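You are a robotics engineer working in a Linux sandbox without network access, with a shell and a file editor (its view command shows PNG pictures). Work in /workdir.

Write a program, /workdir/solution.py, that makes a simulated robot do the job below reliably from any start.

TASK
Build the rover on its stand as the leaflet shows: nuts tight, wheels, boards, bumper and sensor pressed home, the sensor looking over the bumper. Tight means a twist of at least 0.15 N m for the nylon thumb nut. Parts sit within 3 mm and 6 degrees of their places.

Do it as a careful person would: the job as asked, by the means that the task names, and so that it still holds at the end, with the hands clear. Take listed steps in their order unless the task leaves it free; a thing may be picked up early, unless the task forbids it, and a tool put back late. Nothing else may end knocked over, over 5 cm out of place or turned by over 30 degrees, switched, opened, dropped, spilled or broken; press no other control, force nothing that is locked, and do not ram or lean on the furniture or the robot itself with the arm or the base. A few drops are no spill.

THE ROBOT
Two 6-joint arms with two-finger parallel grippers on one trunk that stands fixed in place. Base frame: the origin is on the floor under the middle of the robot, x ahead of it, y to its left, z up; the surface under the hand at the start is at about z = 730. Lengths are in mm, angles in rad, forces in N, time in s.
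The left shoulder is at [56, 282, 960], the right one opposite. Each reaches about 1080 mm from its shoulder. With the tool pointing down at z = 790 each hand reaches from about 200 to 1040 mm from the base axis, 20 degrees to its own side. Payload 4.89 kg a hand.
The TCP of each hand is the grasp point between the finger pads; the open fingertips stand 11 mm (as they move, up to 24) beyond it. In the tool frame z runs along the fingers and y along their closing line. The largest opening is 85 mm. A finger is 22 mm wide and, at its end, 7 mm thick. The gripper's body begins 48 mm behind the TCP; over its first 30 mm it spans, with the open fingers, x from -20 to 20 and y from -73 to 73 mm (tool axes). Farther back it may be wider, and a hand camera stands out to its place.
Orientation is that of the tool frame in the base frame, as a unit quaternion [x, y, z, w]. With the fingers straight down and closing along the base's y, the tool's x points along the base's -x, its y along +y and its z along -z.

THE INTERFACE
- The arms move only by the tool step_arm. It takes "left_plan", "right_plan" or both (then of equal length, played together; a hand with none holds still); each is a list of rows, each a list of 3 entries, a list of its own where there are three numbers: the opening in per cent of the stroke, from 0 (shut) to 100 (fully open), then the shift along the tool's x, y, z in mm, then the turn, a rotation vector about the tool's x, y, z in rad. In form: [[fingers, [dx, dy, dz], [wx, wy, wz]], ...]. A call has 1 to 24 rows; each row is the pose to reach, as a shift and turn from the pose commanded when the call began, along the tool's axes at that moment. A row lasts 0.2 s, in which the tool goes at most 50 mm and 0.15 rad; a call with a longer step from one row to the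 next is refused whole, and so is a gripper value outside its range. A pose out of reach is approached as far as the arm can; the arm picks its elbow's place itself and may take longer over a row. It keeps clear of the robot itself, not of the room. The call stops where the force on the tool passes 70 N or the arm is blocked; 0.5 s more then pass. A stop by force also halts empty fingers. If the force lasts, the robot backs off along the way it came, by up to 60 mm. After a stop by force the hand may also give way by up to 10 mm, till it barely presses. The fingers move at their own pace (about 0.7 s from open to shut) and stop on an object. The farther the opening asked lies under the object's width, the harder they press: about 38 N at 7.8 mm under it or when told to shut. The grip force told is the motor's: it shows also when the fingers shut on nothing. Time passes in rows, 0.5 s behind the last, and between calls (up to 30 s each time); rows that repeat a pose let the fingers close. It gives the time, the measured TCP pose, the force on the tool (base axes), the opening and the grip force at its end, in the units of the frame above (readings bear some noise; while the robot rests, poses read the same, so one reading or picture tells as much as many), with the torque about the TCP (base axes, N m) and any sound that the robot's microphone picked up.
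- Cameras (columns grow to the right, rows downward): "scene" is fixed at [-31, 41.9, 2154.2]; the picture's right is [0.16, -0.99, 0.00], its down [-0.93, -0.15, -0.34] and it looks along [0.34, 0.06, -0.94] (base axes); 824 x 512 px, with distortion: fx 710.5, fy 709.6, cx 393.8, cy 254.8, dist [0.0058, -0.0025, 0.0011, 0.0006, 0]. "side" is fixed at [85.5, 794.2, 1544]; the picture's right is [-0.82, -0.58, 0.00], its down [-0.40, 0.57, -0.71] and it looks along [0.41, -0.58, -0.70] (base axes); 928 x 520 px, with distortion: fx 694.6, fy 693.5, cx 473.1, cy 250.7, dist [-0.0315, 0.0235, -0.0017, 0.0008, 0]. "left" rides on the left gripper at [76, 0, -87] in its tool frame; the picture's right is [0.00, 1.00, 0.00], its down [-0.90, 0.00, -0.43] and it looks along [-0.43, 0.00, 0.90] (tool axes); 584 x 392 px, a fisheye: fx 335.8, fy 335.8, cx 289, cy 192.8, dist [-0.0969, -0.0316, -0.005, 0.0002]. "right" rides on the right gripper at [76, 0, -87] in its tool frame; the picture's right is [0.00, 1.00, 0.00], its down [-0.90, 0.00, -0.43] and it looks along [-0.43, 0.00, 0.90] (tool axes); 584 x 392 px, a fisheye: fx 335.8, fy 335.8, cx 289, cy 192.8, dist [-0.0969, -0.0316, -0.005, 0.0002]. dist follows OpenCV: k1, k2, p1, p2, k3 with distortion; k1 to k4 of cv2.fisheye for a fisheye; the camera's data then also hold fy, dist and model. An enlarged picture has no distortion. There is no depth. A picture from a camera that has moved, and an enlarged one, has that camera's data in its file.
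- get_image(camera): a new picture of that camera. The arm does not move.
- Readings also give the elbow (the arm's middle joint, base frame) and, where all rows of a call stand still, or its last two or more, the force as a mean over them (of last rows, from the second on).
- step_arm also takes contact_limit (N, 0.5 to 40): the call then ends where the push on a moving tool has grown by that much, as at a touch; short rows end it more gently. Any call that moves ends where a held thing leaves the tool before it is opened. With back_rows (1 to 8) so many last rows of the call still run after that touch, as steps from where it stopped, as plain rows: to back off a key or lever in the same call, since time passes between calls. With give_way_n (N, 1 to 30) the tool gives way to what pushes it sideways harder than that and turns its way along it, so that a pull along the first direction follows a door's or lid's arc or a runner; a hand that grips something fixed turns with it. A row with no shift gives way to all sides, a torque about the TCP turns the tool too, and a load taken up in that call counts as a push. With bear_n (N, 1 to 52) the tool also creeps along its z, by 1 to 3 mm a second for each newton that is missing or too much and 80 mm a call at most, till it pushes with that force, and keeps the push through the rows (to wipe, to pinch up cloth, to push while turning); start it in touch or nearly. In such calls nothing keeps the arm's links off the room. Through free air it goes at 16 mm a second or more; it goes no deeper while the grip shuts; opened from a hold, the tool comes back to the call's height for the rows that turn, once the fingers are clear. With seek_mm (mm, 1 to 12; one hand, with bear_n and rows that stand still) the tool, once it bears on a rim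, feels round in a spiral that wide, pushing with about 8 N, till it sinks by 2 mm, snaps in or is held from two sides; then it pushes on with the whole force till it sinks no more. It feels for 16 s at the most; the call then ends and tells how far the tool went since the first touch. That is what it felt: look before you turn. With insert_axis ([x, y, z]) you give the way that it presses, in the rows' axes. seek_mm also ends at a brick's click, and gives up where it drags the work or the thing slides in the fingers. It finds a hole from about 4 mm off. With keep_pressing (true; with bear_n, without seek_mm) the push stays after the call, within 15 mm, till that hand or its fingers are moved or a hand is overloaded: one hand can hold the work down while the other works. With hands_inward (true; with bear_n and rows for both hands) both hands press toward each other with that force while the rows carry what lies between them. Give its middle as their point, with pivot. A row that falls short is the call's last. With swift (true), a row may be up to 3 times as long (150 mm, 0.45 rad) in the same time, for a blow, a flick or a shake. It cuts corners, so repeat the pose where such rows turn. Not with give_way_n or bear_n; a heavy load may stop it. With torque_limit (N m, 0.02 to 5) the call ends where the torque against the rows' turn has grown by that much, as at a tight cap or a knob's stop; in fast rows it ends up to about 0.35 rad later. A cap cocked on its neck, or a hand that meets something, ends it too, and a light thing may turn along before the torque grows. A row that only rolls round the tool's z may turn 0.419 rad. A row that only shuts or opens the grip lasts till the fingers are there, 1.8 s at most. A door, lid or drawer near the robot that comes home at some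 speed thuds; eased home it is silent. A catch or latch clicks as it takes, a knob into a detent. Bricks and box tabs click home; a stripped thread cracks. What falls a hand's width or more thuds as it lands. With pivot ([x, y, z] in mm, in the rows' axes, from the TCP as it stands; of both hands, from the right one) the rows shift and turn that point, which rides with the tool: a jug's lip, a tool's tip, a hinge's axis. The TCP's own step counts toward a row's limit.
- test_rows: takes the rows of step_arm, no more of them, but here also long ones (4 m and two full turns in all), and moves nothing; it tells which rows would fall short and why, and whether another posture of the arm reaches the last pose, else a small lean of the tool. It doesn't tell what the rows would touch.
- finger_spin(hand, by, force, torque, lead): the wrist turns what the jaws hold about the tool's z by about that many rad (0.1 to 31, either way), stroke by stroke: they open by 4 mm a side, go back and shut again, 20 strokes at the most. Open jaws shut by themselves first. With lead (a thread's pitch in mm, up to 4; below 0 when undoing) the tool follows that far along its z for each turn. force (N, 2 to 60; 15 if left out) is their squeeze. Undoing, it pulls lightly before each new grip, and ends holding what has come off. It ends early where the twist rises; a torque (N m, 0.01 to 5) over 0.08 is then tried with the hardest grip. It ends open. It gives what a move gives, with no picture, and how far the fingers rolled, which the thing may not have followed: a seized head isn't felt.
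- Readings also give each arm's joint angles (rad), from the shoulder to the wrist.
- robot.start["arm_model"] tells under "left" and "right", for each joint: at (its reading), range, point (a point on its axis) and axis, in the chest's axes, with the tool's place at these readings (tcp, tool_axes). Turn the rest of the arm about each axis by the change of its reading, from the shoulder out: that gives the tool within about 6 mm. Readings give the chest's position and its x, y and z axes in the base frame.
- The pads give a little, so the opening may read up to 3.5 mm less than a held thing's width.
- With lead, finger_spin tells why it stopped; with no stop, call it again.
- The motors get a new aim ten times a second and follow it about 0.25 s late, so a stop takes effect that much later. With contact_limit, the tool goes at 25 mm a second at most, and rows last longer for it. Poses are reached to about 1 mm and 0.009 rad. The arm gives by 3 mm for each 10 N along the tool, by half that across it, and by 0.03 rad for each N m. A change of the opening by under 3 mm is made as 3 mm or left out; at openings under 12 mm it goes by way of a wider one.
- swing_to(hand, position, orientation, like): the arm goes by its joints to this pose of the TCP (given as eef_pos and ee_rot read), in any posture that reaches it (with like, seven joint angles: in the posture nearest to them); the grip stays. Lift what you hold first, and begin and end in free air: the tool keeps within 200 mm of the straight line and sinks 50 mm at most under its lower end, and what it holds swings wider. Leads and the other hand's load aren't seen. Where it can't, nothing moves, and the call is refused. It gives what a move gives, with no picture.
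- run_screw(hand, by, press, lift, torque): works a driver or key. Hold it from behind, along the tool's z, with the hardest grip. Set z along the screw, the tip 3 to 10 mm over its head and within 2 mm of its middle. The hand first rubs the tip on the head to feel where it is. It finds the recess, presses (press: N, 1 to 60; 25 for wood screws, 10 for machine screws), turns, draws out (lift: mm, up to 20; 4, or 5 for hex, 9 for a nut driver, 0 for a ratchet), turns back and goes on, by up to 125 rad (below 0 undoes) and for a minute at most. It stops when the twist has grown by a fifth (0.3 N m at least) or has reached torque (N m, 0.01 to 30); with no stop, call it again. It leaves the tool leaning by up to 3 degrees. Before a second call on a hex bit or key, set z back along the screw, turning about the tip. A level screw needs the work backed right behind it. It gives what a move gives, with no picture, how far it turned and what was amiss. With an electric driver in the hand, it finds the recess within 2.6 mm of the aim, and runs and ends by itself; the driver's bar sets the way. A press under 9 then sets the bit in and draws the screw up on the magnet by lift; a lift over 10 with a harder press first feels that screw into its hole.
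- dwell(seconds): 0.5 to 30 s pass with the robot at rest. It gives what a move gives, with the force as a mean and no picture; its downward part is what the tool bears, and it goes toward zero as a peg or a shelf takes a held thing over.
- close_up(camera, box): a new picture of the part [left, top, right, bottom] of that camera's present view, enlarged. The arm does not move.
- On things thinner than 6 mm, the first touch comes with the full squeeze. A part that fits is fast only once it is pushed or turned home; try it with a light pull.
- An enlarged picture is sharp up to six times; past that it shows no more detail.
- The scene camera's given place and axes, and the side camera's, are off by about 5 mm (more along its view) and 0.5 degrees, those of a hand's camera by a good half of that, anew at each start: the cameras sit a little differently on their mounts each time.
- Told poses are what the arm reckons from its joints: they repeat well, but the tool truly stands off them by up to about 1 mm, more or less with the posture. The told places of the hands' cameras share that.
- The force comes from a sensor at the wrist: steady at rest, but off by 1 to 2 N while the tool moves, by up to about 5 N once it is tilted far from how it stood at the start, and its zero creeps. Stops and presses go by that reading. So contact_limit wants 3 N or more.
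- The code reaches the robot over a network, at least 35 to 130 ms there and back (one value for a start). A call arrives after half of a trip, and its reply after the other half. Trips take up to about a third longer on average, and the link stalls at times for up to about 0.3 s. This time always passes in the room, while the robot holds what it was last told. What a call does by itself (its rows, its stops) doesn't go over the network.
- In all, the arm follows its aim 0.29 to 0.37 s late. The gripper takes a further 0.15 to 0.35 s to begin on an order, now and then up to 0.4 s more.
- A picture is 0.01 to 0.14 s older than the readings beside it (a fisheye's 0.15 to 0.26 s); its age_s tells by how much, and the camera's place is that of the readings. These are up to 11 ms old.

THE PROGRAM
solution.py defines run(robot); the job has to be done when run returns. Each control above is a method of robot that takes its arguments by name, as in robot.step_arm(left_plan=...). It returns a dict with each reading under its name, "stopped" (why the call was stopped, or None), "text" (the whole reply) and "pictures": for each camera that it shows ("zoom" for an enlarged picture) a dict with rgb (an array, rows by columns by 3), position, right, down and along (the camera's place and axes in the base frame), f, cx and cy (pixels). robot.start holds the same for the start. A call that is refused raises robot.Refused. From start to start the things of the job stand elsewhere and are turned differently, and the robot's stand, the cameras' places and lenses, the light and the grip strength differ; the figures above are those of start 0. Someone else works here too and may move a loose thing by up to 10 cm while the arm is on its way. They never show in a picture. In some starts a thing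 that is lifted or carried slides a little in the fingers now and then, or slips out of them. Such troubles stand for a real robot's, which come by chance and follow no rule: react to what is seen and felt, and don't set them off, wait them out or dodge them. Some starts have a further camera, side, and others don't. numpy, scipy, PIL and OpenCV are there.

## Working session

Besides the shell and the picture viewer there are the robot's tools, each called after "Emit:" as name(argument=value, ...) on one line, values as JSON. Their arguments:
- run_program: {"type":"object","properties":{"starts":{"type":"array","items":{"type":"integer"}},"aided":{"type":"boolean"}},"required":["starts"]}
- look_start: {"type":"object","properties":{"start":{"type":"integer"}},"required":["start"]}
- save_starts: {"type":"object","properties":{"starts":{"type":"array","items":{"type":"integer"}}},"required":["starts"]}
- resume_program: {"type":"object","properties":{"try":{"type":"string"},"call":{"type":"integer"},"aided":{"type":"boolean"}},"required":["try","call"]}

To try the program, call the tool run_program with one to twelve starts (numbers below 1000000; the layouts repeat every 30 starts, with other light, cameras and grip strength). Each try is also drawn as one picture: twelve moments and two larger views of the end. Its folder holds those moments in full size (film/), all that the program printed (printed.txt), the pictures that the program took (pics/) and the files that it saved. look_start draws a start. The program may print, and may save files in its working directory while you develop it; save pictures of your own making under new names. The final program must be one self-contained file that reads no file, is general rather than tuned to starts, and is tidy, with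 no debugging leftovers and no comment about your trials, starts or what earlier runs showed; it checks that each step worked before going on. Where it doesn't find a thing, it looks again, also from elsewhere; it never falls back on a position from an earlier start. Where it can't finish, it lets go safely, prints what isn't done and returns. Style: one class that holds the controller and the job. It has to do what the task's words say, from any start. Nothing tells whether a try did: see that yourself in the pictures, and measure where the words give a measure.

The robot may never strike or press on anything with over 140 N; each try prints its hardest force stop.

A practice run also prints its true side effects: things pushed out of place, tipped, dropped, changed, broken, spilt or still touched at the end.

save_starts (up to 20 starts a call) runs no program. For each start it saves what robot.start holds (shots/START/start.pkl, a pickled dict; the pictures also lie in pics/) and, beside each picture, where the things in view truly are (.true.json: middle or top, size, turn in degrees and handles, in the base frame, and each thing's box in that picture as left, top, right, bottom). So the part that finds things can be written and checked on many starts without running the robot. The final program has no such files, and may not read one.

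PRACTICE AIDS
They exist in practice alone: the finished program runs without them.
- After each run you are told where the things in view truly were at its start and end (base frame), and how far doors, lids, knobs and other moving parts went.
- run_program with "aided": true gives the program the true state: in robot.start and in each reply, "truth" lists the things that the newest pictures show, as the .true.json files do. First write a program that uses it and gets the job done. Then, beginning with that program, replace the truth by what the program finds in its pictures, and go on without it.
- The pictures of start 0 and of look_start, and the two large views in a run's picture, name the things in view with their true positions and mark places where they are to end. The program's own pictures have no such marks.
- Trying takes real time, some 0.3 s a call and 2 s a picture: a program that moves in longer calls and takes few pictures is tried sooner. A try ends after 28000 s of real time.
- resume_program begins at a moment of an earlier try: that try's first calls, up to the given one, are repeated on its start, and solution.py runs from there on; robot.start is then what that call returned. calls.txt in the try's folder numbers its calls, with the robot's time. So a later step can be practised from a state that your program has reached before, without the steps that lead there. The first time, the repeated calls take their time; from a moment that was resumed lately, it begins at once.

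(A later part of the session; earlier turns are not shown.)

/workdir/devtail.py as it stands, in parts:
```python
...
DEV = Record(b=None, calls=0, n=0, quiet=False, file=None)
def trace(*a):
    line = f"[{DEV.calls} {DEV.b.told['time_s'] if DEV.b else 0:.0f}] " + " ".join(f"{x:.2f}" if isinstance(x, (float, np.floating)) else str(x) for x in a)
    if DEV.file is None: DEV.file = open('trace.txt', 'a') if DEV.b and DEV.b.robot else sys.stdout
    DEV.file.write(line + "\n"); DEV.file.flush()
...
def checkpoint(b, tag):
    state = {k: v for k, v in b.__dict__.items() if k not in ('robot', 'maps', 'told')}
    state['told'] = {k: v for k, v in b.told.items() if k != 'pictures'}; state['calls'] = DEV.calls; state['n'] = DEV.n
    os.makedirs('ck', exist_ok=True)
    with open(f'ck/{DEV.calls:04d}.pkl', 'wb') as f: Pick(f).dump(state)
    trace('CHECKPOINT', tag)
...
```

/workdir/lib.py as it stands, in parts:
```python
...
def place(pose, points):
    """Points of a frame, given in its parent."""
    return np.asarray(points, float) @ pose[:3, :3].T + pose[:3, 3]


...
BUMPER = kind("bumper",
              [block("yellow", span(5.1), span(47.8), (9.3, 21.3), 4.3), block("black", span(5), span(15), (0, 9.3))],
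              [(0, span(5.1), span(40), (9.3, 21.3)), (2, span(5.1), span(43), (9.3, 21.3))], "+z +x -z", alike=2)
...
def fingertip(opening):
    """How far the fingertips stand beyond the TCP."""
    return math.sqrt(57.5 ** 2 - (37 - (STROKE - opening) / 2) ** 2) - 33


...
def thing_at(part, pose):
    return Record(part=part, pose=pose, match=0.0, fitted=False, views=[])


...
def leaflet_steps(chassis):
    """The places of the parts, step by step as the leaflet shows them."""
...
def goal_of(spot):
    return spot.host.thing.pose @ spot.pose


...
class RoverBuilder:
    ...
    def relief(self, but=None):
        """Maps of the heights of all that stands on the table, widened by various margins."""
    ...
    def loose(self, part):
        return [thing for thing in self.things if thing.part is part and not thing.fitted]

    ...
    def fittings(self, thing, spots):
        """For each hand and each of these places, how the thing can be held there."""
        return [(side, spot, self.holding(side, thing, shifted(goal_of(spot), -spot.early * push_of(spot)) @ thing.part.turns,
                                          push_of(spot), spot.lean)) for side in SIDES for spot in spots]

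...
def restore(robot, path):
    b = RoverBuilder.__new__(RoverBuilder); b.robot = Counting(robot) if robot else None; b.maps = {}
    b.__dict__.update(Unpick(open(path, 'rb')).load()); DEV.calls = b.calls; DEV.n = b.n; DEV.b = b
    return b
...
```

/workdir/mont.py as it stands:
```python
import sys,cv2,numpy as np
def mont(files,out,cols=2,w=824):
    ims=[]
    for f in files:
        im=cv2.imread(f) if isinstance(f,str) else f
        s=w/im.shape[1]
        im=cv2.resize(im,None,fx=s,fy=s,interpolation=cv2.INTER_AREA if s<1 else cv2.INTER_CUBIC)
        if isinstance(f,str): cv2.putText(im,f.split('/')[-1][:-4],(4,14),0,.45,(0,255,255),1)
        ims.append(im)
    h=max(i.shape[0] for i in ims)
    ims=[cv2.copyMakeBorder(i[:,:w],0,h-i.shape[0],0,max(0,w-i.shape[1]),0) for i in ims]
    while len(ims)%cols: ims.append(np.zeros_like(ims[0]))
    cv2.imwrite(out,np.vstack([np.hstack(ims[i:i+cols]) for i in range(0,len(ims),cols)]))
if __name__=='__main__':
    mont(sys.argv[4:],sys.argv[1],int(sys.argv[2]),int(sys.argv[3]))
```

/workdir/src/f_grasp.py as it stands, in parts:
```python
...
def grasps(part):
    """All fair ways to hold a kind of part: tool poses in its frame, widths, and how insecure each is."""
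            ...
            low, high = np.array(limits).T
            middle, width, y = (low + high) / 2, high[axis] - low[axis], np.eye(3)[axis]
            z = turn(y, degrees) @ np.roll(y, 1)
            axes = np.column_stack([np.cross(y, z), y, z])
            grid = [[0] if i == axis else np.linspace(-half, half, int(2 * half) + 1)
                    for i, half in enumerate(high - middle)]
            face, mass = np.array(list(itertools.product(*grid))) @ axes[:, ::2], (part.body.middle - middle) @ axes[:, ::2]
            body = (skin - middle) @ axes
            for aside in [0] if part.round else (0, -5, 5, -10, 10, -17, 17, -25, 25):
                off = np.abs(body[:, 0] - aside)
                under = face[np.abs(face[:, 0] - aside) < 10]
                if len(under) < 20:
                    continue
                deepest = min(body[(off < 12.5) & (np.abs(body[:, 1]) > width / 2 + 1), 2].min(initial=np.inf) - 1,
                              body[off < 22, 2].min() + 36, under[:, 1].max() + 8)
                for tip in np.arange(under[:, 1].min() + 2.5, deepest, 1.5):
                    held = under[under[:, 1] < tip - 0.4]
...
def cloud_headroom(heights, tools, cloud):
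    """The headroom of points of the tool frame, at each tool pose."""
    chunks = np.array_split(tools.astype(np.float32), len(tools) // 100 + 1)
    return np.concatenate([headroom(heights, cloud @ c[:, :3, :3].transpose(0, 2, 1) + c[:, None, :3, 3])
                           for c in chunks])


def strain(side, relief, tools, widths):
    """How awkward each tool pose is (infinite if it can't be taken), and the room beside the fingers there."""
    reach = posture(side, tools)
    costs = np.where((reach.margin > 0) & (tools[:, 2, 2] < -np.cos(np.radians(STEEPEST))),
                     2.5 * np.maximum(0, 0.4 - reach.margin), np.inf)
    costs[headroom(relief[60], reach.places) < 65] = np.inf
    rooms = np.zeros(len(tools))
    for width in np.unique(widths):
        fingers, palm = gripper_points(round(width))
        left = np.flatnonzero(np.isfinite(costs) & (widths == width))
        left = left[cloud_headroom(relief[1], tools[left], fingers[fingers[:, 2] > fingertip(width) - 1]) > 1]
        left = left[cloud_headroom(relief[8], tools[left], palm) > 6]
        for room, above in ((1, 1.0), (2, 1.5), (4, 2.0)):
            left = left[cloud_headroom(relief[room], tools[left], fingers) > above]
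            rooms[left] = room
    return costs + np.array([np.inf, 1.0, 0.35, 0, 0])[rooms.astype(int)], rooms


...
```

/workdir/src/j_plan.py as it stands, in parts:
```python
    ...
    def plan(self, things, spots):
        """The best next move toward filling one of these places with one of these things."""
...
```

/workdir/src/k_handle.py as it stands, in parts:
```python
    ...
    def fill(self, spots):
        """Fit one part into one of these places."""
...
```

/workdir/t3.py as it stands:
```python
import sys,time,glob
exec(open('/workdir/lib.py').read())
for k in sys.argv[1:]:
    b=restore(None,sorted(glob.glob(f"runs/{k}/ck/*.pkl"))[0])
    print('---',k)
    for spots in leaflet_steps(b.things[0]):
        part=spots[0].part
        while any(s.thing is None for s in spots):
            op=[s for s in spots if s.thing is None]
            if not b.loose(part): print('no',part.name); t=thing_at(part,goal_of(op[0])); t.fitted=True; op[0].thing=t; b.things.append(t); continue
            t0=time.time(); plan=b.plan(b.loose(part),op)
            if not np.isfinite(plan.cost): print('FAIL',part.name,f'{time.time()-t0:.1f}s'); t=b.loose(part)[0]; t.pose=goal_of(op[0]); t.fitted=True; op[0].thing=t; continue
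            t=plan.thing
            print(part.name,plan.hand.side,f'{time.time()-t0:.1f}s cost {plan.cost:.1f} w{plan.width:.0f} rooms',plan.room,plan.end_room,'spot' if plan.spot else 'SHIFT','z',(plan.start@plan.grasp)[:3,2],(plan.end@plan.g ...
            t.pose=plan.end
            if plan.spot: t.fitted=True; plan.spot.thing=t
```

```bash
cd /workdir; cat src/k_handle.py devtail.py x2.py build.py sv.py
```

```text
    # ------------------------------------------------------------ picking, placing and pressing

    def pick(self, plan):
        """Take a thing as planned, after a last look from just above it."""
        hand, thing, name = plan.hand, plan.thing, plan.thing.part.name
        thing.pose = plan.start
        grasp = thing.pose @ plan.grasp
        up = way_up(grasp)
        hand.fingers = min(100.0, 100 * (plan.width + 2 * (LEAST_GAP + plan.room - 1)) / STROKE)
        self.travel(hand, shifted(grasp, HOVER * up))
        self.settle(hand)
        view = self.look(hand, middle_of(thing), thing.part.body.radius + 15)
        self.refit(thing, [view] + thing.views)
        thing.pose = untwisted(thing.part, thing.pose, plan.start)
        trace("hover", name, thing.match, show(plan.start, thing.pose))  #dev
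        if thing.match < 0.7 * SEEN or np.any(apart(thing.pose, plan.start) > np.array([4, 8])):
            raise Trouble(f"the {name} isn't where it was")
        grasp = self.aimed(hand, thing.pose @ plan.grasp)
        self.move(hand, shifted(grasp, up * min(HOVER, thing.part.body.radius)))
        self.move(hand, grasp, stride=5, contact_limit=8)
        self.set_fingers(hand, 0)
        trace("gripped", self.opening(hand), plan.width, self.told[hand.side + "_grip_force"], self.told[hand.side + "_ft_force"])  #dev
        if not -4.5 < self.opening(hand) - plan.width < 2:
            self.set_fingers(hand, plan.width + 2 * LEAST_GAP)
            raise Trouble(f"the fingers didn't close on the {name}")
        hand.load, hand.grip = thing, inverse(self.tool(hand)) @ thing.pose
        hand.grip[1, 3] += place(inverse(plan.grasp), thing.part.body.middle)[1] - place(hand.grip, thing.part.body.middle)[1]
        hand.width = self.opening(hand)
        self.forget(thing)
        self.move(hand, shifted(hand.aim, HOVER * up))

    def aimed(self, hand, target):
        """What to command so that the tool, which stands a little off its aim, comes to this pose."""
        return nudged(target, 0.5 * step_between(self.tool(hand), hand.aim))

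    def sight_load(self, hand, view):
        """Find how the held thing sits in the fingers; it may have slid."""
        part, tool = hand.load.part, view.tool
        if abs(self.opening(hand) - hand.width) > 3:
            raise Trouble(f"the {part.name} slipped out")
        expected, tries = tool @ hand.grip, []
        slides = [(0, 0, 0)] + sorted(itertools.product((-4, 0, 4), (0, 4, 9), (-20, 0, 20)), key=np.linalg.norm)[1:]
        for x, z, degrees in slides:
            pads = frame((0, 0, fingertip(hand.width) - 6))
            guess = tool @ pads @ frame((x, 0, z), turn(EY, degrees)) @ inverse(pads) @ hand.grip
            pose = fit(part.body, guess, [view], (2.5, 1.5, 1, 0.7, 0.5, 0.4), (), IN_FINGERS, axes=tool[:3, :3])
            tries.append((match(part, pose, [view]), len(tries), pose))
            if tries[-1][0] > 1.3 * SEEN:
                break
        hand.load.match, _, pose = max(tries)
        trace("load", hand.load.match, len(tries), show(hand.grip, inverse(tool) @ untwisted(part, pose, expected)))  #dev
        if hand.load.match < 0.6 * SEEN:
            raise Trouble(f"the {part.name} doesn't show in the fingers")
        hand.grip = inverse(tool) @ untwisted(part, pose, expected)

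    def sight_rover(self, views, host=None, more=()):
        """Find the rover anew from close by, and on it the part that is to take the next one."""
        fitted = [thing for thing in self.things if thing.fitted]
        largest = [thing for thing in fitted if thing.part in (CHASSIS, DECK)][-1]
        pose = fit(largest.part.body, largest.pose, views, (2.5, 1.5, 1, 0.7, 0.5), self.bodies(largest) + list(more),
                   (3, 3, 0.5, 1e-3, 1e-3, 0.01))
        change = pose @ inverse(largest.pose)
        trace("rover", edge_share(largest.part.body, pose, views, self.bodies(largest) + list(more)), show(largest.pose, pose))  #dev
        for thing in fitted:
            thing.pose = change @ thing.pose
        if host is not None and host is not largest:
            pose = fit(host.part.body, host.pose, views, (1, 0.7, 0.5, 0.4), self.bodies(host) + list(more),
                       (0.4, 0.4, 0.05, 0.005, 0.005, 0.005))
            trace("host", edge_share(host.part.body, pose, views, self.bodies(host) + list(more)), show(host.pose, pose))  #dev
            host.pose = pose

    def release(self, hand, room):
        """Let go of the held thing where it is, and draw the fingers away from it."""
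        thing, hand.load = hand.load, None
        thing.pose, thing.views = self.tool(hand) @ hand.grip, []
        self.things.append(thing)
        self.set_fingers(hand, hand.width + 2 + 2 * (LEAST_GAP + max(room, 1) - 1))
        self.move(hand, shifted(hand.aim, HOVER * way_up(hand.aim)))

    def set_down(self, plan):
        """Put the held thing on the mat as planned."""
        hand = plan.hand
        self.travel(hand, shifted(plan.end, 25 * EZ) @ inverse(hand.grip))
        self.settle(hand)
        self.sight_load(hand, self.look(hand, place(self.tool(hand) @ hand.grip, plan.thing.part.body.middle),
                                        plan.thing.part.body.radius + 15))
        self.move(hand, shifted(plan.end, 4 * EZ) @ inverse(hand.grip))
        self.glide(hand, shifted(plan.end, -2 * EZ) @ inverse(hand.grip), 1.5, contact_limit=4)
        self.release(hand, plan.end_room)

    def line_up(self, plan):
        """Bring the held thing, by sight, to just short of its place; gives the tool's pose for any shortfall."""
        hand, spot, host = plan.hand, plan.spot, plan.spot.host.thing
        relative = inverse(host.pose) @ shifted(plan.end, spot.early * push_of(spot))

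        def tool_at(short):
            return shifted(host.pose @ relative, -short * push_of(spot)) @ inverse(hand.grip)

        self.travel(hand, tool_at(spot.depth + 20))
        for short in (spot.depth + 5, spot.depth + 1.5):
            self.settle(hand)
            body = spot.part.body
            middle = (place(self.tool(hand) @ hand.grip, body.middle) + place(plan.end, body.middle)) / 2
            view = self.look(hand, middle, max(55, body.radius + 25))
            self.sight_load(hand, view)
            self.sight_rover([view], host, [(body, view.tool @ hand.grip)])
            trace("off", show(self.tool(hand), tool_at(0)))  #dev
            self.move(hand, nudged(hand.aim, step_between(self.tool(hand), tool_at(short))))
        return tool_at

    def press(self, hand, way, force, seconds=1.0, **options):
        """Bear on what the hand meets along this direction."""
        return self.play(hand, [hand.aim] * int(5 * seconds), bear_n=force,
                         insert_axis=(way @ hand.aim[:3, :3]).tolist(), **options)

    def insert(self, plan):
        """Put the held thing into its place."""
        hand, spot = plan.hand, plan.spot
        tool_at, push = self.line_up(plan), push_of(spot)

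        def short():
            return (tool_at(0)[:3, 3] - self.tool(hand)[:3, 3]) @ push

        self.glide(hand, shifted(hand.aim, push * (spot.depth + 3)), 1 if spot.early else 2, contact_limit=3 if spot.early else 5)
        trace("in", short(), show(self.tool(hand), tool_at(0)), self.told[hand.side + "_ft_force"], self.told[hand.side + "_moment"])  #dev
        if spot.part is NUT:
            self.press(hand, push, 5)
            trace("on", short(), show(self.tool(hand), tool_at(0)), self.told[hand.side + "_ft_force"])  #dev
            for _ in range(5):
                reply = self.robot.finger_spin(hand=hand.side, by=12.5, torque=0.25, lead=1.0)
                self.told.update(reply)
                hand.aim = self.tool(hand)
                hand.fingers = 100 * self.opening(hand) / STROKE
                self.settle(hand)
                view = self.look(hand, place(goal_of(spot), (0, 0, 8)), 40)
                pose = fit(NUT.body, self.tool(hand) @ hand.grip, [view], (3, 2, 1, .7, .5), (), (.3, .3, 5, .01, .01, .01))
                trace("spun", short(), show(goal_of(spot), untwisted(NUT, pose, goal_of(spot))), reply["text"][-300:].replace("\n", ";") if _ == 0 else "", reply["stopped"])  #dev
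                if reply["stopped"]:
                    break
        elif not spot.early:
            if short() > spot.depth - 2:
                self.press(hand, push, 12, seek_mm=2)
                trace("sought", short(), show(self.tool(hand), tool_at(0)), self.told[hand.side + "_ft_force"])  #dev
            for force in ((12, 20, 28) if spot.part.name in FORCE else (10,)):
                self.press(hand, push, force, 2)
                trace("pressed", short(), show(self.tool(hand), tool_at(0)), self.told[hand.side + "_ft_force"], self.told[hand.side + "_moment"])  #dev
        self.release(hand, plan.end_room)
        if spot.early:
            self.settle(hand); self.look(hand, middle_of(plan.thing), 60)  #dev
            tips = goal_of(spot) @ frame((2, 0, 21.3 + fingertip(0)), turn(EZ, 180) @ DOWN)
            tips = min((tips, tips @ frame(axes=turn(EZ, 180))), key=lambda pose: apart(pose, frame(axes=DOWN))[1])
            hand.fingers = 0.0
            self.travel(hand, shifted(tips, 30 * EZ))
            self.move(hand, shifted(tips, 13 * EZ))
            self.glide(hand, tips, 2, contact_limit=5)
            for force in (12, 20, 28):
                self.press(hand, push, force, 2)
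                trace("poked", show(self.tool(hand), tips), self.told[hand.side + "_ft_force"])  #dev
            self.move(hand, shifted(hand.aim, HOVER * EZ))
            plan.thing.pose = goal_of(spot)

    def check(self, plan):
        """See whether a thing sits in its place; gives by how much it stands proud."""
        hand, thing, spot = plan.hand, plan.thing, plan.spot
        self.settle(hand)
        view = self.look(hand, middle_of(thing), max(55, thing.part.body.radius + 25))
        self.sight_rover([view], spot.host.thing)
        goal = min(goal_of(spot) @ thing.part.turns, key=lambda pose: apart(pose, thing.pose)[1])
        thing.pose = fit(thing.part.body, thing.pose, [view], (2, 1.5, 1, 0.7, 0.5), self.bodies(thing), (3, 3, 3, 0.1, 0.1, 0.1))
        trace("check", thing.part.name, match(thing.part, thing.pose, [view], self.bodies(thing)), show(goal, thing.pose))  #dev
        thing.fitted, spot.thing = True, thing

    def fill(self, spots):
        """Fit one part into one of these places."""
        part = spots[0].part
        for _ in range(4):
            self.seek(part)
            plan = self.plan(self.loose(part), spots)
            thing = plan.thing if np.isfinite(plan.cost) else self.loose(part)[0]
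            self.inspect(thing, plan.hand if np.isfinite(plan.cost) else self.nearer_hand(middle_of(thing)))
            plan = self.plan([thing], spots)
            if not np.isfinite(plan.cost):
                raise Trouble(f"there is no way to hold the {part.name}")
            trace("PLAN", part.name, plan.hand.side, "cost", plan.cost, "w", plan.width, "rooms", plan.room, plan.end_room, "spot" if plan.spot else "shift", plan.end[:3, 3], "z", (plan.start @ plan.grasp)[:3, 2], (plan.end @ plan.grasp)[:3, 2], "grasp", plan.grasp[:3, 3])  #dev
            self.pick(plan)
            if plan.spot:
                self.plan_now = plan; checkpoint(self, "holding " + part.name)  #dev
                self.insert(plan)
                return self.check(plan)
            self.set_down(plan)
# dev only
import pickle, os, time, sys, traceback
np.set_printoptions(precision=2, suppress=True, linewidth=220)
DEV = Record(b=None, calls=0, n=0, quiet=False, file=None)
def trace(*a):
    line = f"[{DEV.calls} {DEV.b.told['time_s'] if DEV.b else 0:.0f}] " + " ".join(f"{x:.2f}" if isinstance(x, (float, np.floating)) else str(x) for x in a)
    if DEV.file is None: DEV.file = open('trace.txt', 'a') if DEV.b and DEV.b.robot else sys.stdout
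    DEV.file.write(line + "\n"); DEV.file.flush()
def show(a, b): return step_between(a, b) * [1, 1, 1, 57.3, 57.3, 57.3]
PARTS = {p.name: p for p in LOOSE + [CHASSIS]}
class Pick(pickle.Pickler):
    def persistent_id(s, o):
        if isinstance(o, Record) and hasattr(o, 'body') and hasattr(o, 'holds'): return 'p' + o.name
class Unpick(pickle.Unpickler):
    def persistent_load(s, i): return PARTS[i[1:]]
class Counting:
    def __init__(s, robot): s.robot, s.start, s.Refused = robot, robot.start, robot.Refused
    def __getattr__(s, name):
        def call(**k):
            DEV.calls += 1
            r = getattr(s.robot, name)(**k)
            if name in ('finger_spin',) or 'seek_mm' in k or 'bear_n' in k or any('sound' in x or 'heard' in x for x in r):
                trace(name, {a: v for a, v in k.items() if 'plan' not in a}, {a: v for a, v in r.items() if not any(x in a for x in ('pictures', 'text', 'eef_pos', 'ee_rot', 'joint', 'elbow', 'chest', 'time_s', 'ft_force', 'moment', 'opening', 'grip_force', 'mean force')) and v})
            return r
        return call
def checkpoint(b, tag):
    state = {k: v for k, v in b.__dict__.items() if k not in ('robot', 'maps', 'told')}
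    state['told'] = {k: v for k, v in b.told.items() if k != 'pictures'}; state['calls'] = DEV.calls; state['n'] = DEV.n
    os.makedirs('ck', exist_ok=True)
    with open(f'ck/{DEV.calls:04d}.pkl', 'wb') as f: Pick(f).dump(state)
    trace('CHECKPOINT', tag)
def restore(robot, path):
    b = RoverBuilder.__new__(RoverBuilder); b.robot = Counting(robot) if robot else None; b.maps = {}
    b.__dict__.update(Unpick(open(path, 'rb')).load()); DEV.calls = b.calls; DEV.n = b.n; DEV.b = b
    return b
def fresh(robot):
    DEV.b = RoverBuilder(Counting(robot)); return DEV.b
_look = RoverBuilder.look
def look(self, hand, point, half):
    v = _look(self, hand, point, half); DEV.n += 1; os.makedirs('views', exist_ok=True); v.n = DEV.calls
    d = {k: x for k, x in v.__dict__.items() if k not in ('smooth', 'shades', 'own', 'rgb')}
    d.update(jpg=cv2.imencode('.jpg', v.rgb, [1, 97, cv2.IMWRITE_JPEG_SAMPLING_FACTOR, cv2.IMWRITE_JPEG_SAMPLING_FACTOR_444])[1], opening=self.opening(hand), side=hand.side, things=self.things, load=hand.load, grip=hand.grip, bench=self.bench, why=sys._getframe(1).f_code.co_name)
    with open(f'views/{DEV.calls:04d}.pkl', 'wb') as f: Pick(f).dump(d)
    return v
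RoverBuilder.look = look
def load_view(path):
    v = Record(**Unpick(open(path, 'rb')).load()); v.rgb = cv2.imdecode(v.jpg, 1); v.smooth = cv2.GaussianBlur(v.rgb, (0, 0), 0.8).astype(np.float32)
    v.own = [(gripper(round(v.opening)), v.tool)]; v.shades = shade_of(v); return v
FORCE = {'wheel': 28, 'controller': 28, 'receiver': 28, 'motor driver': 28, 'sensor': 28, 'bumper': 28}
def run(robot):
    b=fresh(robot); b.survey(); b.steps=leaflet_steps(b.things[0]); checkpoint(b,'survey')
    go(b,2)
def go(b,n):
    try:
        for spots in b.steps[:n]:
            while any(s.thing is None for s in spots):
                b.fill([s for s in spots if s.thing is None]); checkpoint(b,'done '+spots[0].part.name)
    except Exception: print(traceback.format_exc()[-700:])
"""build.py [final] : concatenate src into solution.py (dev build has the trace lines and devtail)"""
import glob,sys,re
final='final' in sys.argv
out=''
for f in sorted(glob.glob('/workdir/src/[a-z]_*.py')):
    t=open(f).read().rstrip('\n')+'\n'
    out+=('' if not out else '\n' if t.startswith('    ') else '\n\n')+t
if final:
    out=''.join(l for l in out.splitlines(True) if not l.rstrip().endswith('#dev'))
else:
    out+='\n\n'+open('/workdir/devtail.py').read()
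    if len(sys.argv)>1 and sys.argv[1]!="lib": out+='\n\n'+open(sys.argv[1]).read()
open('/workdir/solution.py' if 'lib' not in sys.argv else '/workdir/lib.py','w').write(out)
compile(out,'s','exec'); print(len(out.splitlines()),'lines')
"""sv.py run call[,call..] [cols] [size]: overlay of the things known at the NEXT view (or same with 's') on stored views"""
import sys,glob,os
exec(open('/workdir/lib.py').read())
from mont import mont
def overlay(v,items,g=1.4,s=1.0,col=(0,255,255)):
    im=cv2.resize((255*(v.rgb[:,:,::-1]/255.)**(1/g)).astype(np.uint8),None,fx=s,fy=s,interpolation=cv2.INTER_CUBIC)
    for b,p in items:
        i=seen_edges(b,p,v,[(bb,pp) for bb,pp in items if bb is not b or pp is not p])
        for q in project(v,place(p,b.points[i])): cv2.circle(im,tuple(int(x) for x in ((q+.5)*s-.5)*16),int(16*max(1,s*.7)),col,-1,cv2.LINE_AA,4)
    return im
def rundir(r): return sorted(glob.glob(f'/workdir/runs/{r}*'))[0]
if __name__=='__main__':
    d=rundir(sys.argv[1]); files=sorted(glob.glob(d+'/views/*.pkl')); ns=[int(os.path.basename(f)[:4]) for f in files]
    ims=[]; size=int(sys.argv[4]) if len(sys.argv)>4 else 584
    want=[]
    for a in sys.argv[2].split(','):
        mode=a.lstrip('0123456789-'); a=a[:len(a)-len(mode)]
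        lo,hi=(map(int,a.split('-')) if '-' in a else (int(a),int(a)))
        want+=[(n,mode) for n in ns if lo<=n<=hi]
    for n,mode in want:
        k=ns.index(n); v=load_view(files[k]); w=v
        if 'n' in mode and k+1<len(files): w=load_view(files[k+1])
        if 'c' in mode: w=Record(things=Unpick(open([f for f in sorted(glob.glob(d+'/ck/*')) if int(f[-8:-4])>=n][0],'rb')).load()['things'],load=None)
        items=[] if 'r' in mode else [(t.part.body,t.pose) for t in w.things]+([(w.load.part.body,v.tool@w.grip)] if w.load and v.load else [])
        im=overlay(v,items,s=max(1,size/584)); cv2.putText(im,f'{n} {v.why} {v.side}',(4,16),0,.6,(0,0,255),2); ims.append(im)
    mont(ims,'/workdir/v/a.png',min(len(ims),int(sys.argv[3]) if len(sys.argv)>3 else 3),size)
```

View /workdir/start0/pics/000_side.png

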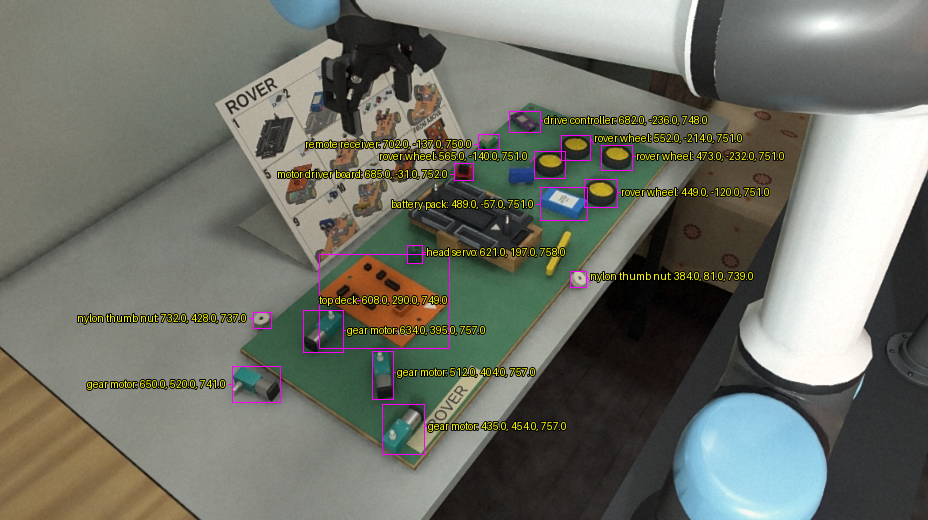

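```bash
cd /workdir; ls v | head -100; ls runs; ls runs/011_start12 runs/011_start12/ck; tail -30 runs/011_start12/trace.txt; du -sh runs; df -h /workdir
```

```text
a.png
b.png
m0.png
m1.png
m2.png
m3.png
m4.png
o1
o2
t0.png
t6.png
004_start0
005_start0
006_start0
007_start0
008_start0
009_start0
009_start1
009_start10
009_start11
009_start2
009_start3
009_start4
009_start5
009_start6
009_start7
009_start8
009_start9
010_start12
010_start13
010_start14
010_start15
011_start1
011_start12
runs/011_start12:
calls.txt
ck
film
film.png
pics
printed.txt
solution.py
trace.txt
views

runs/011_start12/ck:
0070.pkl
0114.pkl
0129.pkl
0146.pkl
0159.pkl
0175.pkl
0188.pkl
0224.pkl
0240.pkl
0275.pkl
0290.pkl
[236 462] step_arm {'bear_n': 12, 'insert_axis': [-0.0016384335418262422, 0.003241046642423174, 0.9999934055315031]} {}
[236 465] pressed -0.24 [-0.54 -0.01  0.24 -0.29 -0.16  0.29] [0.5, 0.2, 12.3] [-0.03, 0.33, 0.02]
[238 469] STOP None [5.64 0.16]
[240 470] rover 0.72 [ 0.25  0.18 -0.21  0.01  0.01  0.09]
[240 470] check motor 0.76 [-0.34 -0.43  1.36 -0.78  0.63 -0.73]
[240 470] CHECKPOINT done motor
[250 489] reconsider motor [0.7  0.41 0.07 0.26 0.16 0.7  0.25 0.12] [-0.99 -0.04  2.17 -0.06  0.25 -0.24] tilt 11.85
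[250 489] PLAN motor left cost 3.07 w 64.00 rooms 4.00 4.00 shift [559.83 214.16 752.47] z [ 0.49 -0.27 -0.83] [-0.43  0.75 -0.5 ] grasp [ 0.   -8.03 23.41]
[253 496] hover motor 0.70 [ 0.01 -0.03 -0.17  0.05 -0.02 -0.01]
[256 503] gripped 64.00 64.00 28.80 [1.6, 0.7, 0.9]
[260 510] load 0.62 1 [ 0.81 -0.42  1.53  0.    0.42 -0.06]
[262 513] STOP stopped in row 7 (left hand): the force on the tool changed by as much as was asked; the commanded pose now li [2.49 0.27]
[267 522] PLAN motor left cost 0.63 w 19.00 rooms 4.00 4.00 spot [ 645.18 -150.82  785.01] z [-0.  0. -1.] [-0. -0. -1.] grasp [  5.5  -28.37   9.5 ]
[271 531] hover motor 0.80 [ 0.37 -0.81 -0.52 -0.21 -0.12  0.12]
[274 537] gripped 19.20 19.00 28.90 [-0.4, 0.2, 1.2]
[275 538] CHECKPOINT holding motor
[279 546] resync [1.31 0.37]
[280 546] load 0.60 1 [ 0.05 -0.29  0.04 -0.01 -0.01  0.13]
[280 546] rover 0.79 [-0.04 -0.25  0.07 -0.   -0.    0.1 ]
[280 546] off [  0.95  -1.26 -30.53   0.07  -0.3    0.01]
[283 549] load 0.65 5 [-0.15 -0.02 -0.12 -0.04 -0.05  0.16]
[283 549] rover 0.78 [ 0.23 -0.05  0.15 -0.    0.01 -0.02]
[283 549] off [ -0.47   0.15 -14.81  -0.12   0.12   0.15]
[285 553] in 0.31 [-0.27 -0.05 -0.31  0.22  0.12  0.15] [-0.6, -0.5, 3.3] [0.14, 0.02, 0.02]
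[286 553] step_arm {'bear_n': 12, 'insert_axis': [0.003448299800584804, -0.007754495555257355, 0.9999639872481789]} {}
[286 556] pressed 0.21 [-0.37  0.15 -0.21  0.1   0.12  0.15] [-2.6, 0.9, 12.1] [0.26, 0.13, 0.05]
[288 559] STOP None [5.9  0.16]
[290 560] rover 0.77 [ 0.06 -0.08 -0.14  0.    0.    0.03]
[290 560] check motor 0.76 [ 0.83 -0.16  1.2   0.26 -0.43 -0.15]
[290 560] CHECKPOINT done motor
1.2G	runs
Filesystem      Size  Used Avail Use% Mounted on
/dev/vda        252G  3.1G   79G   4% /
```

```bash
cd /workdir; python3 - <<'E'
s=open('t3.py').read()
s=s.replace("        while any(s.thing is None for s in spots):\n","        n=0\n        while any(s.thing is None for s in spots):\n            n+=1\n            if n>10: print('LOOP',part.name); break\n")
s=s.replace("print(part.name,plan.hand.side","print(flush=True,end='');print(part.name,plan.hand.side")
open('t3.py','w').write(s)
E
python3 build.py lib; timeout 400 python3 t3.py 011_start12 > /tmp/t3.out 2>&1; cat /tmp/t3.out
```

```text
1709 lines
--- 011_start12
no battery
motor left 6.3s cost 3.8 w64 rooms 4.0 2.0 spot z [ 0.05 -0.83 -0.55] [-0.   -0.5  -0.87] tip [ 0.    4.43 12.06]
motor left 4.3s cost 3.8 w64 rooms 4.0 2.0 spot z [-0.13 -0.86 -0.5 ] [-0.   -0.5  -0.87] tip [ 0.   -4.43 12.06]
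motor left 13.6s cost 3.3 w64 rooms 4.0 4.0 SHIFT z [-0.8   0.23 -0.56] [-0.   -0.5  -0.87] tip [ 0.   -4.57 12.64]
motor right 1.9s cost 0.9 w19 rooms 4.0 4.0 spot z [ 0.  0. -1.] [-0.  0. -1.] tip [5.5 4.  9.5]
motor left 6.0s cost 3.6 w64 rooms 4.0 2.0 SHIFT z [ 0.7  -0.28 -0.66] [ 0.   -0.71 -0.71] tip [ 0.    3.73 12.84]
motor left 0.6s cost 0.6 w19 rooms 4.0 4.0 spot z [ 0.  0. -1.] [-0.  0. -1.] tip [ 5.5 -4.   9.5]
wheel right 6.6s cost 0.7 w55 rooms 4.0 4.0 spot z [ 0.26  0.01 -0.97] [-0.   -0.87 -0.5 ] tip [-3.3   0.    3.99]
wheel right 4.2s cost 1.4 w55 rooms 4.0 4.0 spot z [-0.26  0.43 -0.87] [-0.13  0.87 -0.48] tip [1.8  0.   6.59]
wheel right 3.0s cost 1.5 w55 rooms 4.0 4.0 spot z [ 0.34 -0.37 -0.87] [-0.13  0.87 -0.48] tip [1.8  0.   6.59]
wheel right 1.3s cost 2.0 w55 rooms 4.0 4.0 spot z [-0.11  0.49 -0.87] [ 0.13 -0.87 -0.48] tip [-1.8   0.    6.59]
deck left 1.0s cost 0.0 w17 rooms 4.0 4.0 spot z [ 0.  0. -1.] [ 0.  0. -1.] tip [40.  -0.   1.5]
nut left 4.0s cost 0.5 w22 rooms 4.0 4.0 SHIFT z [ 0.01 -0.23 -0.97] [ 0.22  0.13 -0.97] tip [-0.75  0.    6.2 ]
nut left 2.3s cost 0.0 w22 rooms 4.0 4.0 spot z [-0. -0. -1.] [-0.  0. -1.] tip [0.  0.  2.5]
nut left 1.4s cost 8.2 w22 rooms 4.0 4.0 SHIFT z [ 0.   -0.05 -1.  ] [ 0.  0. -1.] tip [-4.  0.  9.]
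nut left 1.3s cost 2.3 w22 rooms 4.0 4.0 SHIFT z [-0.75 -0.43 -0.5 ] [ 0.43  0.25 -0.87] tip [-1.33  0.    6.69]
nut left 0.9s cost 0.2 w22 rooms 4.0 4.0 spot z [-0. -0. -1.] [-0. -0. -1.] tip [0.  0.  2.5]
controller right 1.3s cost 0.5 w32 rooms 4.0 4.0 spot z [ 0.14  0.21 -0.97] [ 0.    0.26 -0.97] tip [-0.93  0.    5.58]
receiver right 3.7s cost 1.2 w40 rooms 4.0 4.0 SHIFT z [-0.17  0.2  -0.97] [-0.13  0.22 -0.97] tip [ 0.   -1.32  4.13]
receiver right 0.2s cost 0.5 w24 rooms 4.0 4.0 spot z [-0. -0. -1.] [ 0. -0. -1.] tip [0.  0.  2.9]
motor driver right 1.2s cost 0.5 w30 rooms 4.0 4.0 spot z [ 0.21  0.15 -0.97] [ 0.26 -0.   -0.97] tip [1.32 0.   4.13]
servo left 2.0s cost 0.3 w12 rooms 4.0 4.0 spot z [-0.1  -0.03 -0.99] [ 0.  0. -1.] tip [-0.   0.  15.5]
sensor right 2.3s cost 0.0 w20 rooms 4.0 4.0 spot z [ 0.  0. -1.] [ 0.  0. -1.] tip [ 0.25 -0.   12.  ]
bumper right 6.7s cost 6.1 w10 rooms 4.0 4.0 SHIFT z [-0. -0. -1.] [ 0. -0. -1.] tip [ 0.  -0.   2.3]
bumper right 4.9s cost 6.0 w10 rooms 4.0 4.0 SHIFT z [ 0. -0. -1.] [ 0. -0. -1.] tip [ 0.  -0.   6.8]
bumper right 5.9s cost 6.0 w10 rooms 4.0 4.0 SHIFT z [ 0. -0. -1.] [ 0. -0. -1.] tip [ 0.  -0.   6.8]
bumper right 6.3s cost 6.0 w10 rooms 4.0 4.0 SHIFT z [ 0. -0. -1.] [ 0. -0. -1.] tip [ 0.  -0.   6.8]
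bumper right 5.5s cost 6.0 w10 rooms 4.0 4.0 SHIFT z [ 0. -0. -1.] [ 0. -0. -1.] tip [ 0.  -0.   6.8]
bumper right 6.3s cost 6.0 w10 rooms 4.0 4.0 SHIFT z [ 0. -0. -1.] [ 0. -0. -1.] tip [ 0.  -0.   6.8]
bumper right 6.6s cost 6.0 w10 rooms 4.0 4.0 SHIFT z [ 0. -0. -1.] [ 0. -0. -1.] tip [ 0.  -0.   6.8]
bumper right 6.3s cost 6.0 w10 rooms 4.0 4.0 SHIFT z [ 0. -0. -1.] [ 0. -0. -1.] tip [ 0.  -0.   6.8]
bumper right 5.7s cost 6.0 w10 rooms 4.0 4.0 SHIFT z [ 0. -0. -1.] [ 0. -0. -1.] tip [ 0.  -0.   6.8]
bumper right 9.7s cost 6.0 w10 rooms 4.0 4.0 SHIFT z [ 0. -0. -1.] [ 0. -0. -1.] tip [ 0.  -0.   6.8]
LOOP bumper
```

```bash
cd /workdir; ls runs/009_start0/ | head; ls runs/009_start0/pics | head -50; cat mont.py
```

```text
calls.txt
film
film.png
log.pkl
pics
printed.txt
solution.py
000_left.json
000_left.png
000_right.json
000_right.png
000_scene.json
000_scene.png
000_side.json
000_side.png
011_zoom.json
011_zoom.png
014_zoom.json
014_zoom.png
015_zoom.json
015_zoom.png
016_zoom.json
016_zoom.png
020_zoom.json
020_zoom.png
023_zoom.json
023_zoom.png
024_zoom.json
024_zoom.png
031_zoom.json
031_zoom.png
032_zoom.json
032_zoom.png
033_zoom.json
033_zoom.png
036_zoom.json
036_zoom.png
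040_zoom.json
040_zoom.png
041_zoom.json
041_zoom.png
import sys,cv2,numpy as np
def mont(files,out,cols=2,w=824):
    ims=[]
    for f in files:
        im=cv2.imread(f) if isinstance(f,str) else f
        s=w/im.shape[1]
        im=cv2.resize(im,None,fx=s,fy=s,interpolation=cv2.INTER_AREA if s<1 else cv2.INTER_CUBIC)
        if isinstance(f,str): cv2.putText(im,f.split('/')[-1][:-4],(4,14),0,.45,(0,255,255),1)
        ims.append(im)
    h=max(i.shape[0] for i in ims)
    ims=[cv2.copyMakeBorder(i[:,:w],0,h-i.shape[0],0,max(0,w-i.shape[1]),0) for i in ims]
    while len(ims)%cols: ims.append(np.zeros_like(ims[0]))
    cv2.imwrite(out,np.vstack([np.hstack(ims[i:i+cols]) for i in range(0,len(ims),cols)]))
if __name__=='__main__':
    mont(sys.argv[4:],sys.argv[1],int(sys.argv[2]),int(sys.argv[3]))
```

```bash
cd /workdir; python3 - <<'E'
s=open('src/f_grasp.py').read()
s=s.replace("""        left = left[cloud_headroom(relief[8], tools[left], palm) > 6]
        for room, above in ((1, 1.0), (2, 1.5), (4, 2.0)):
            left = left[cloud_headroom(relief[room], tools[left], fingers) > above]
""","""        for room, above in ((1, 1.0), (2, 1.5), (4, 2.0)):
            left = left[cloud_headroom(relief[max(4, 2 * room)], tools[left], palm) > 6]
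            left = left[cloud_headroom(relief[room], tools[left], fingers) > above]
""")
s=s.replace("(0, -5, 5, -10, 10, -17, 17, -25, 25)","(0, -5, 5, -10, 10, -16, 16, -22, 22)")
open('src/f_grasp.py','w').write(s)
E
python3 build.py lib; cat > t4.py <<'E'
import sys,time,glob
exec(open('/workdir/lib.py').read())
b=restore(None,'runs/011_start12/ck/0070.pkl')
steps=leaflet_steps(b.things[0])
bump=b.loose(BUMPER)[0]
b.things=[b.things[0],bump]
for spots in steps[:-1]:
    for s in spots:
        t=thing_at(s.part,goal_of(s)); t.fitted=True; s.thing=t; b.things.append(t)
g=grasps(BUMPER)
for side,spot,f in b.fittings(bump,steps[-1]):
    ok=np.flatnonzero(np.isfinite(f.costs))
    print(side,len(ok))
    for i in ok[np.argsort((f.costs+g.costs)[ok])][:8]: print(g.costs[i],f.costs[i],f.rooms[i],place(g.tools[i],(0,0,fingertip(g.widths[i]))),g.tools[i][:3,2])
E
timeout 200 python3 t4.py
```

```text
1709 lines
left 12
2.900640413185216 0.3500000000000006 2.0 [  0.  -22.   18.8] [ 0. -0. -1.]
2.900640413185216 0.3500000000000006 2.0 [  0.  -22.   18.8] [ 0. -0. -1.]
2.929769130071273 0.3500000000000006 2.0 [ 0.  22.  18.8] [ 0. -0. -1.]
2.929769130071273 0.3500000000000006 2.0 [ 0.  22.  18.8] [ 0. -0. -1.]
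3.1453056149260235 1.0900000000000005 1.0 [ 0.   17.8  19.89] [ 0.   -0.26 -0.97]
3.1453056149260235 1.0900000000000005 1.0 [ 0.   17.8  19.89] [ 0.   -0.26 -0.97]
3.1453056149260243 1.0899999999999999 1.0 [  0.   -17.8   19.89] [ 0.    0.26 -0.97]
3.1453056149260243 1.0899999999999999 1.0 [  0.   -17.8   19.89] [ 0.    0.26 -0.97]
right 12
2.900640413185216 0.3500000000000006 2.0 [  0.  -22.   18.8] [ 0. -0. -1.]
2.900640413185216 0.3500000000000006 2.0 [  0.  -22.   18.8] [ 0. -0. -1.]
2.929769130071273 0.3500000000000006 2.0 [ 0.  22.  18.8] [ 0. -0. -1.]
2.929769130071273 0.3500000000000006 2.0 [ 0.  22.  18.8] [ 0. -0. -1.]
3.1453056149260235 1.0900000000000005 1.0 [ 0.   17.8  19.89] [ 0.   -0.26 -0.97]
3.1453056149260235 1.0900000000000005 1.0 [ 0.   17.8  19.89] [ 0.   -0.26 -0.97]
3.1453056149260243 1.0899999999999999 1.0 [  0.   -17.8   19.89] [ 0.    0.26 -0.97]
3.1453056149260243 1.0899999999999999 1.0 [  0.   -17.8   19.89] [ 0.    0.26 -0.97]
```

```bash
cd /workdir; cat >> devtail.py <<'E'
def go(b,n=99,limit=3):
    bad=0
    for spots in b.steps[:n]:
        while any(s.thing is None for s in spots):
            try:
                b.fill([s for s in spots if s.thing is None]); checkpoint(b,'done '+spots[0].part.name)
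            except Trouble as e:
                trace('TROUBLE',e); print('TROUBLE',DEV.calls,e); bad+=1
                if bad>limit or any(h.load for h in b.hands.values()): return
            except Exception: print(traceback.format_exc()[-700:]); return
def renew(b):
    old=b.steps; b.steps=leaflet_steps(b.things[0])
    for a,c in zip(old,b.steps):
        for x,y in zip(a,c): y.thing=x.thing
E
cat > x3.py <<'E'
def run(robot):
    b=restore(robot,'/workdir/runs/011_start12/ck/0290.pkl'); renew(b); go(b)
E
python3 build.py x3.py
```

```text
1727 lines
```

Emit:
resume_program(try="011_start12", call=290)

```text
start 12: the program ran to its end; ended at 680 s after 49 calls; force stops 1, the hardest at 80 N; side effects: rover motor1 is still touched; rover wheel2 is still touched; picture: runs/012_start12/film.png
truly, at the start (base frame, mm): battery pack middle [532.0, -249.0, 751.0], turned 2.0 degrees; gear motor middle [593.0, 312.0, 753.0], turned 67.0 degrees; gear motor middle [776.0, 309.0, 753.0], turned 79.0 degrees; gear motor middle [692.0, 283.0, 757.0], turned -178.0 degrees; gear motor middle [498.0, 197.0, 757.0], turned -9.0 degrees; top deck middle [708.0, 90.0, 749.0], turned -92.0 degrees; head servo middle [510.0, -15.0, 758.0], turned 42.0 degrees; rover wheel middle [573.0, -340.0, 751.0], turned -90.0 degrees; rover wheel middle [532.0, -445.0, 751.0], turned -123.0 degrees; rover wheel middle [748.0, -359.0, 751.0], turned 106.0 degrees; rover wheel middle [835.0, -408.0, 747.0], turned -1.0 degrees; nylon thumb nut middle [834.0, 211.0, 741.0], turned 91.0 degrees; nylon thumb nut middle [636.0, -15.0, 748.0], turned 5.0 degrees; drive controller middle [654.0, -421.0, 748.0], turned -124.0 degrees; motor driver board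 middle [738.0, -433.0, 752.0], turned -54.0 degrees; remote receiver middle [629.0, -237.0, 750.0], turned 131.0 degrees
truly, at the end (base frame, mm): battery pack middle [695.0, -165.0, 784.0], turned 97.0 degrees; gear motor middle [744.0, -211.0, 785.0], turned -173.0 degrees; gear motor middle [659.0, -222.0, 785.0], turned 7.0 degrees; gear motor middle [731.0, -107.0, 785.0], turned -173.0 degrees; gear motor middle [646.0, -118.0, 785.0], turned 7.0 degrees; top deck middle [708.0, 90.0, 749.0], turned -92.0 degrees; head servo middle [510.0, -15.0, 758.0], turned 42.0 degrees; rover wheel middle [573.0, -340.0, 751.0], turned -90.0 degrees; rover wheel middle [532.0, -445.0, 751.0], turned -123.0 degrees; rover wheel middle [632.0, -218.0, 813.0], turned -111.0 degrees; rover wheel middle [623.0, -102.0, 785.0], turned -134.0 degrees; nylon thumb nut middle [834.0, 211.0, 741.0], turned 91.0 degrees; nylon thumb nut middle [636.0, -15.0, 748.0], turned 5.0 degrees; drive controller middle [654.0, -421.0, 748.0], turned -124.0 degrees; motor driver board middle [738.0, -433.0, 752.0], turned -54.0 degrees; remote receiver middle [629.0, -239.0, 750.0], turned 127.0 degrees
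TROUBLE 339 the right arm was stopped (stopped in row 4 (right hand): the force on the tool passed its limit at 80 N (the readings are from after the stop); the commanded pose is now the measured one)
```

```bash
cd /workdir; cut -c1-260 runs/012_start12/trace.txt; python3 sv.py 012 290-339n 3 480
```

```text
[294 581] resync [2.   0.29]
[301 591] reconsider wheel [0.63 0.49 0.63 0.49 0.6  0.48 0.47 0.49 0.63] [ 0.56  0.22 -2.46 -0.06 -0.57  2.05] tilt 14.32
[301 591] PLAN wheel right cost 0.69 w 54.80 rooms 4.00 4.00 spot [624.34 -55.09 785.09] z [ 0.27 -0.   -0.96] [ 0.   -0.87 -0.5 ] grasp [ 6.81  0.   21.49]
[304 603] hover wheel 0.61 [-0.1  -0.01  0.1   0.16  0.32 -0.04]
[307 610] gripped 54.80 54.80 28.80 [0.0, 0.3, 0.5]
[308 611] CHECKPOINT holding wheel
[313 620] load 0.67 1 [ 0.32  0.08 -1.21  0.68  0.91 -0.39]
[313 620] rover 0.83 [-0.35 -0.16  0.16 -0.02  0.   -0.09]
[313 620] host 0.90 [-0.05  0.02 -0.   -0.    0.06  0.02]
[313 620] off [  0.83 -29.66  -1.35   0.56  -0.11  -1.01]
[315 624] resync [1.27 0.38]
[316 624] load 0.68 1 [-0.25  0.11 -0.3   0.19 -0.06 -0.12]
[316 624] rover 0.81 [-0.11  0.28  0.15  0.01  0.01 -0.06]
[316 624] host 0.93 [-0.15 -0.1   0.   -0.02  0.02 -0.02]
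[316 624] off [  0.36 -13.38   0.46   0.52   0.01  -0.34]
[318 628] in -0.92 [-0.44  0.92 -0.54 -0.42  0.11  0.16] [0.9, 2.5, 1.9] [0.12, 0.1, -0.18]
[319 628] step_arm {'bear_n': 12, 'insert_axis': [0.5132679467776027, -0.016296573552896175, 0.8580736613585133]} {}
[319 631] pressed -5.82 [ 0.96  5.82 -0.54 -0.49  0.02 -0.16] [-1.7, 9.0, 3.8] [0.15, 0.12, -0.11]
[320 631] step_arm {'bear_n': 20, 'insert_axis': [0.5206149747128568, -0.01352037818375981, 0.8536844963419239]} {}
[320 634] pressed -24.62 [ 0.36 24.62 -0.44 -0.56  0.01 -0.34] [-0.4, 8.4, 2.6] [0.23, 0.12, 0.04]
[321 634] step_arm {'bear_n': 28, 'insert_axis': [0.5216859188661809, -0.010364587461807767, 0.8530746445649168]} {}
[321 636] pressed -56.32 [ 0.06 56.32 -0.54 -0.56  0.14 -0.78] [1.1, 8.3, 2.8] [0.27, 0.09, 0.27]
[324 641] resync [3.22 0.64]
[325 641] rover 0.12 [ 0.55  2.03 -0.12  0.    0.01  1.22]
[325 641] host 0.02 [ 0.07  0.06  0.   -0.    0.    0.03]
[325 641] check wheel 0.41 [  1.18 -56.68   1.6   -1.06  -2.26   1.88]
[325 641] CHECKPOINT done wheel
[327 652] resync [1.23 0.23]
[328 652] PLAN wheel right cost 1.43 w 54.80 rooms 4.00 4.00 spot [ 626.54 -174.44  786.3 ] z [-0.26  0.43 -0.87] [-0.14  0.87 -0.48] grasp [-8.31  0.   24.09]
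[331 661] hover wheel 0.61 [ 0.59 -0.8  -0.   -0.   -0.   -0.  ]
[334 667] gripped 56.00 54.80 29.00 [-0.4, -1.6, 1.5]
[335 668] CHECKPOINT holding wheel
[339 680] STOP stopped in row 4 (right hand): the force on the tool passed its limit at 80 N (the readings are from after the [27.37  3.96]
[339 680] TROUBLE the right arm was stopped (stopped in row 4 (right hand): the force on the tool passed its limit at 80 N (the readings are from after the stop); the commanded pose is now the measured one)
```

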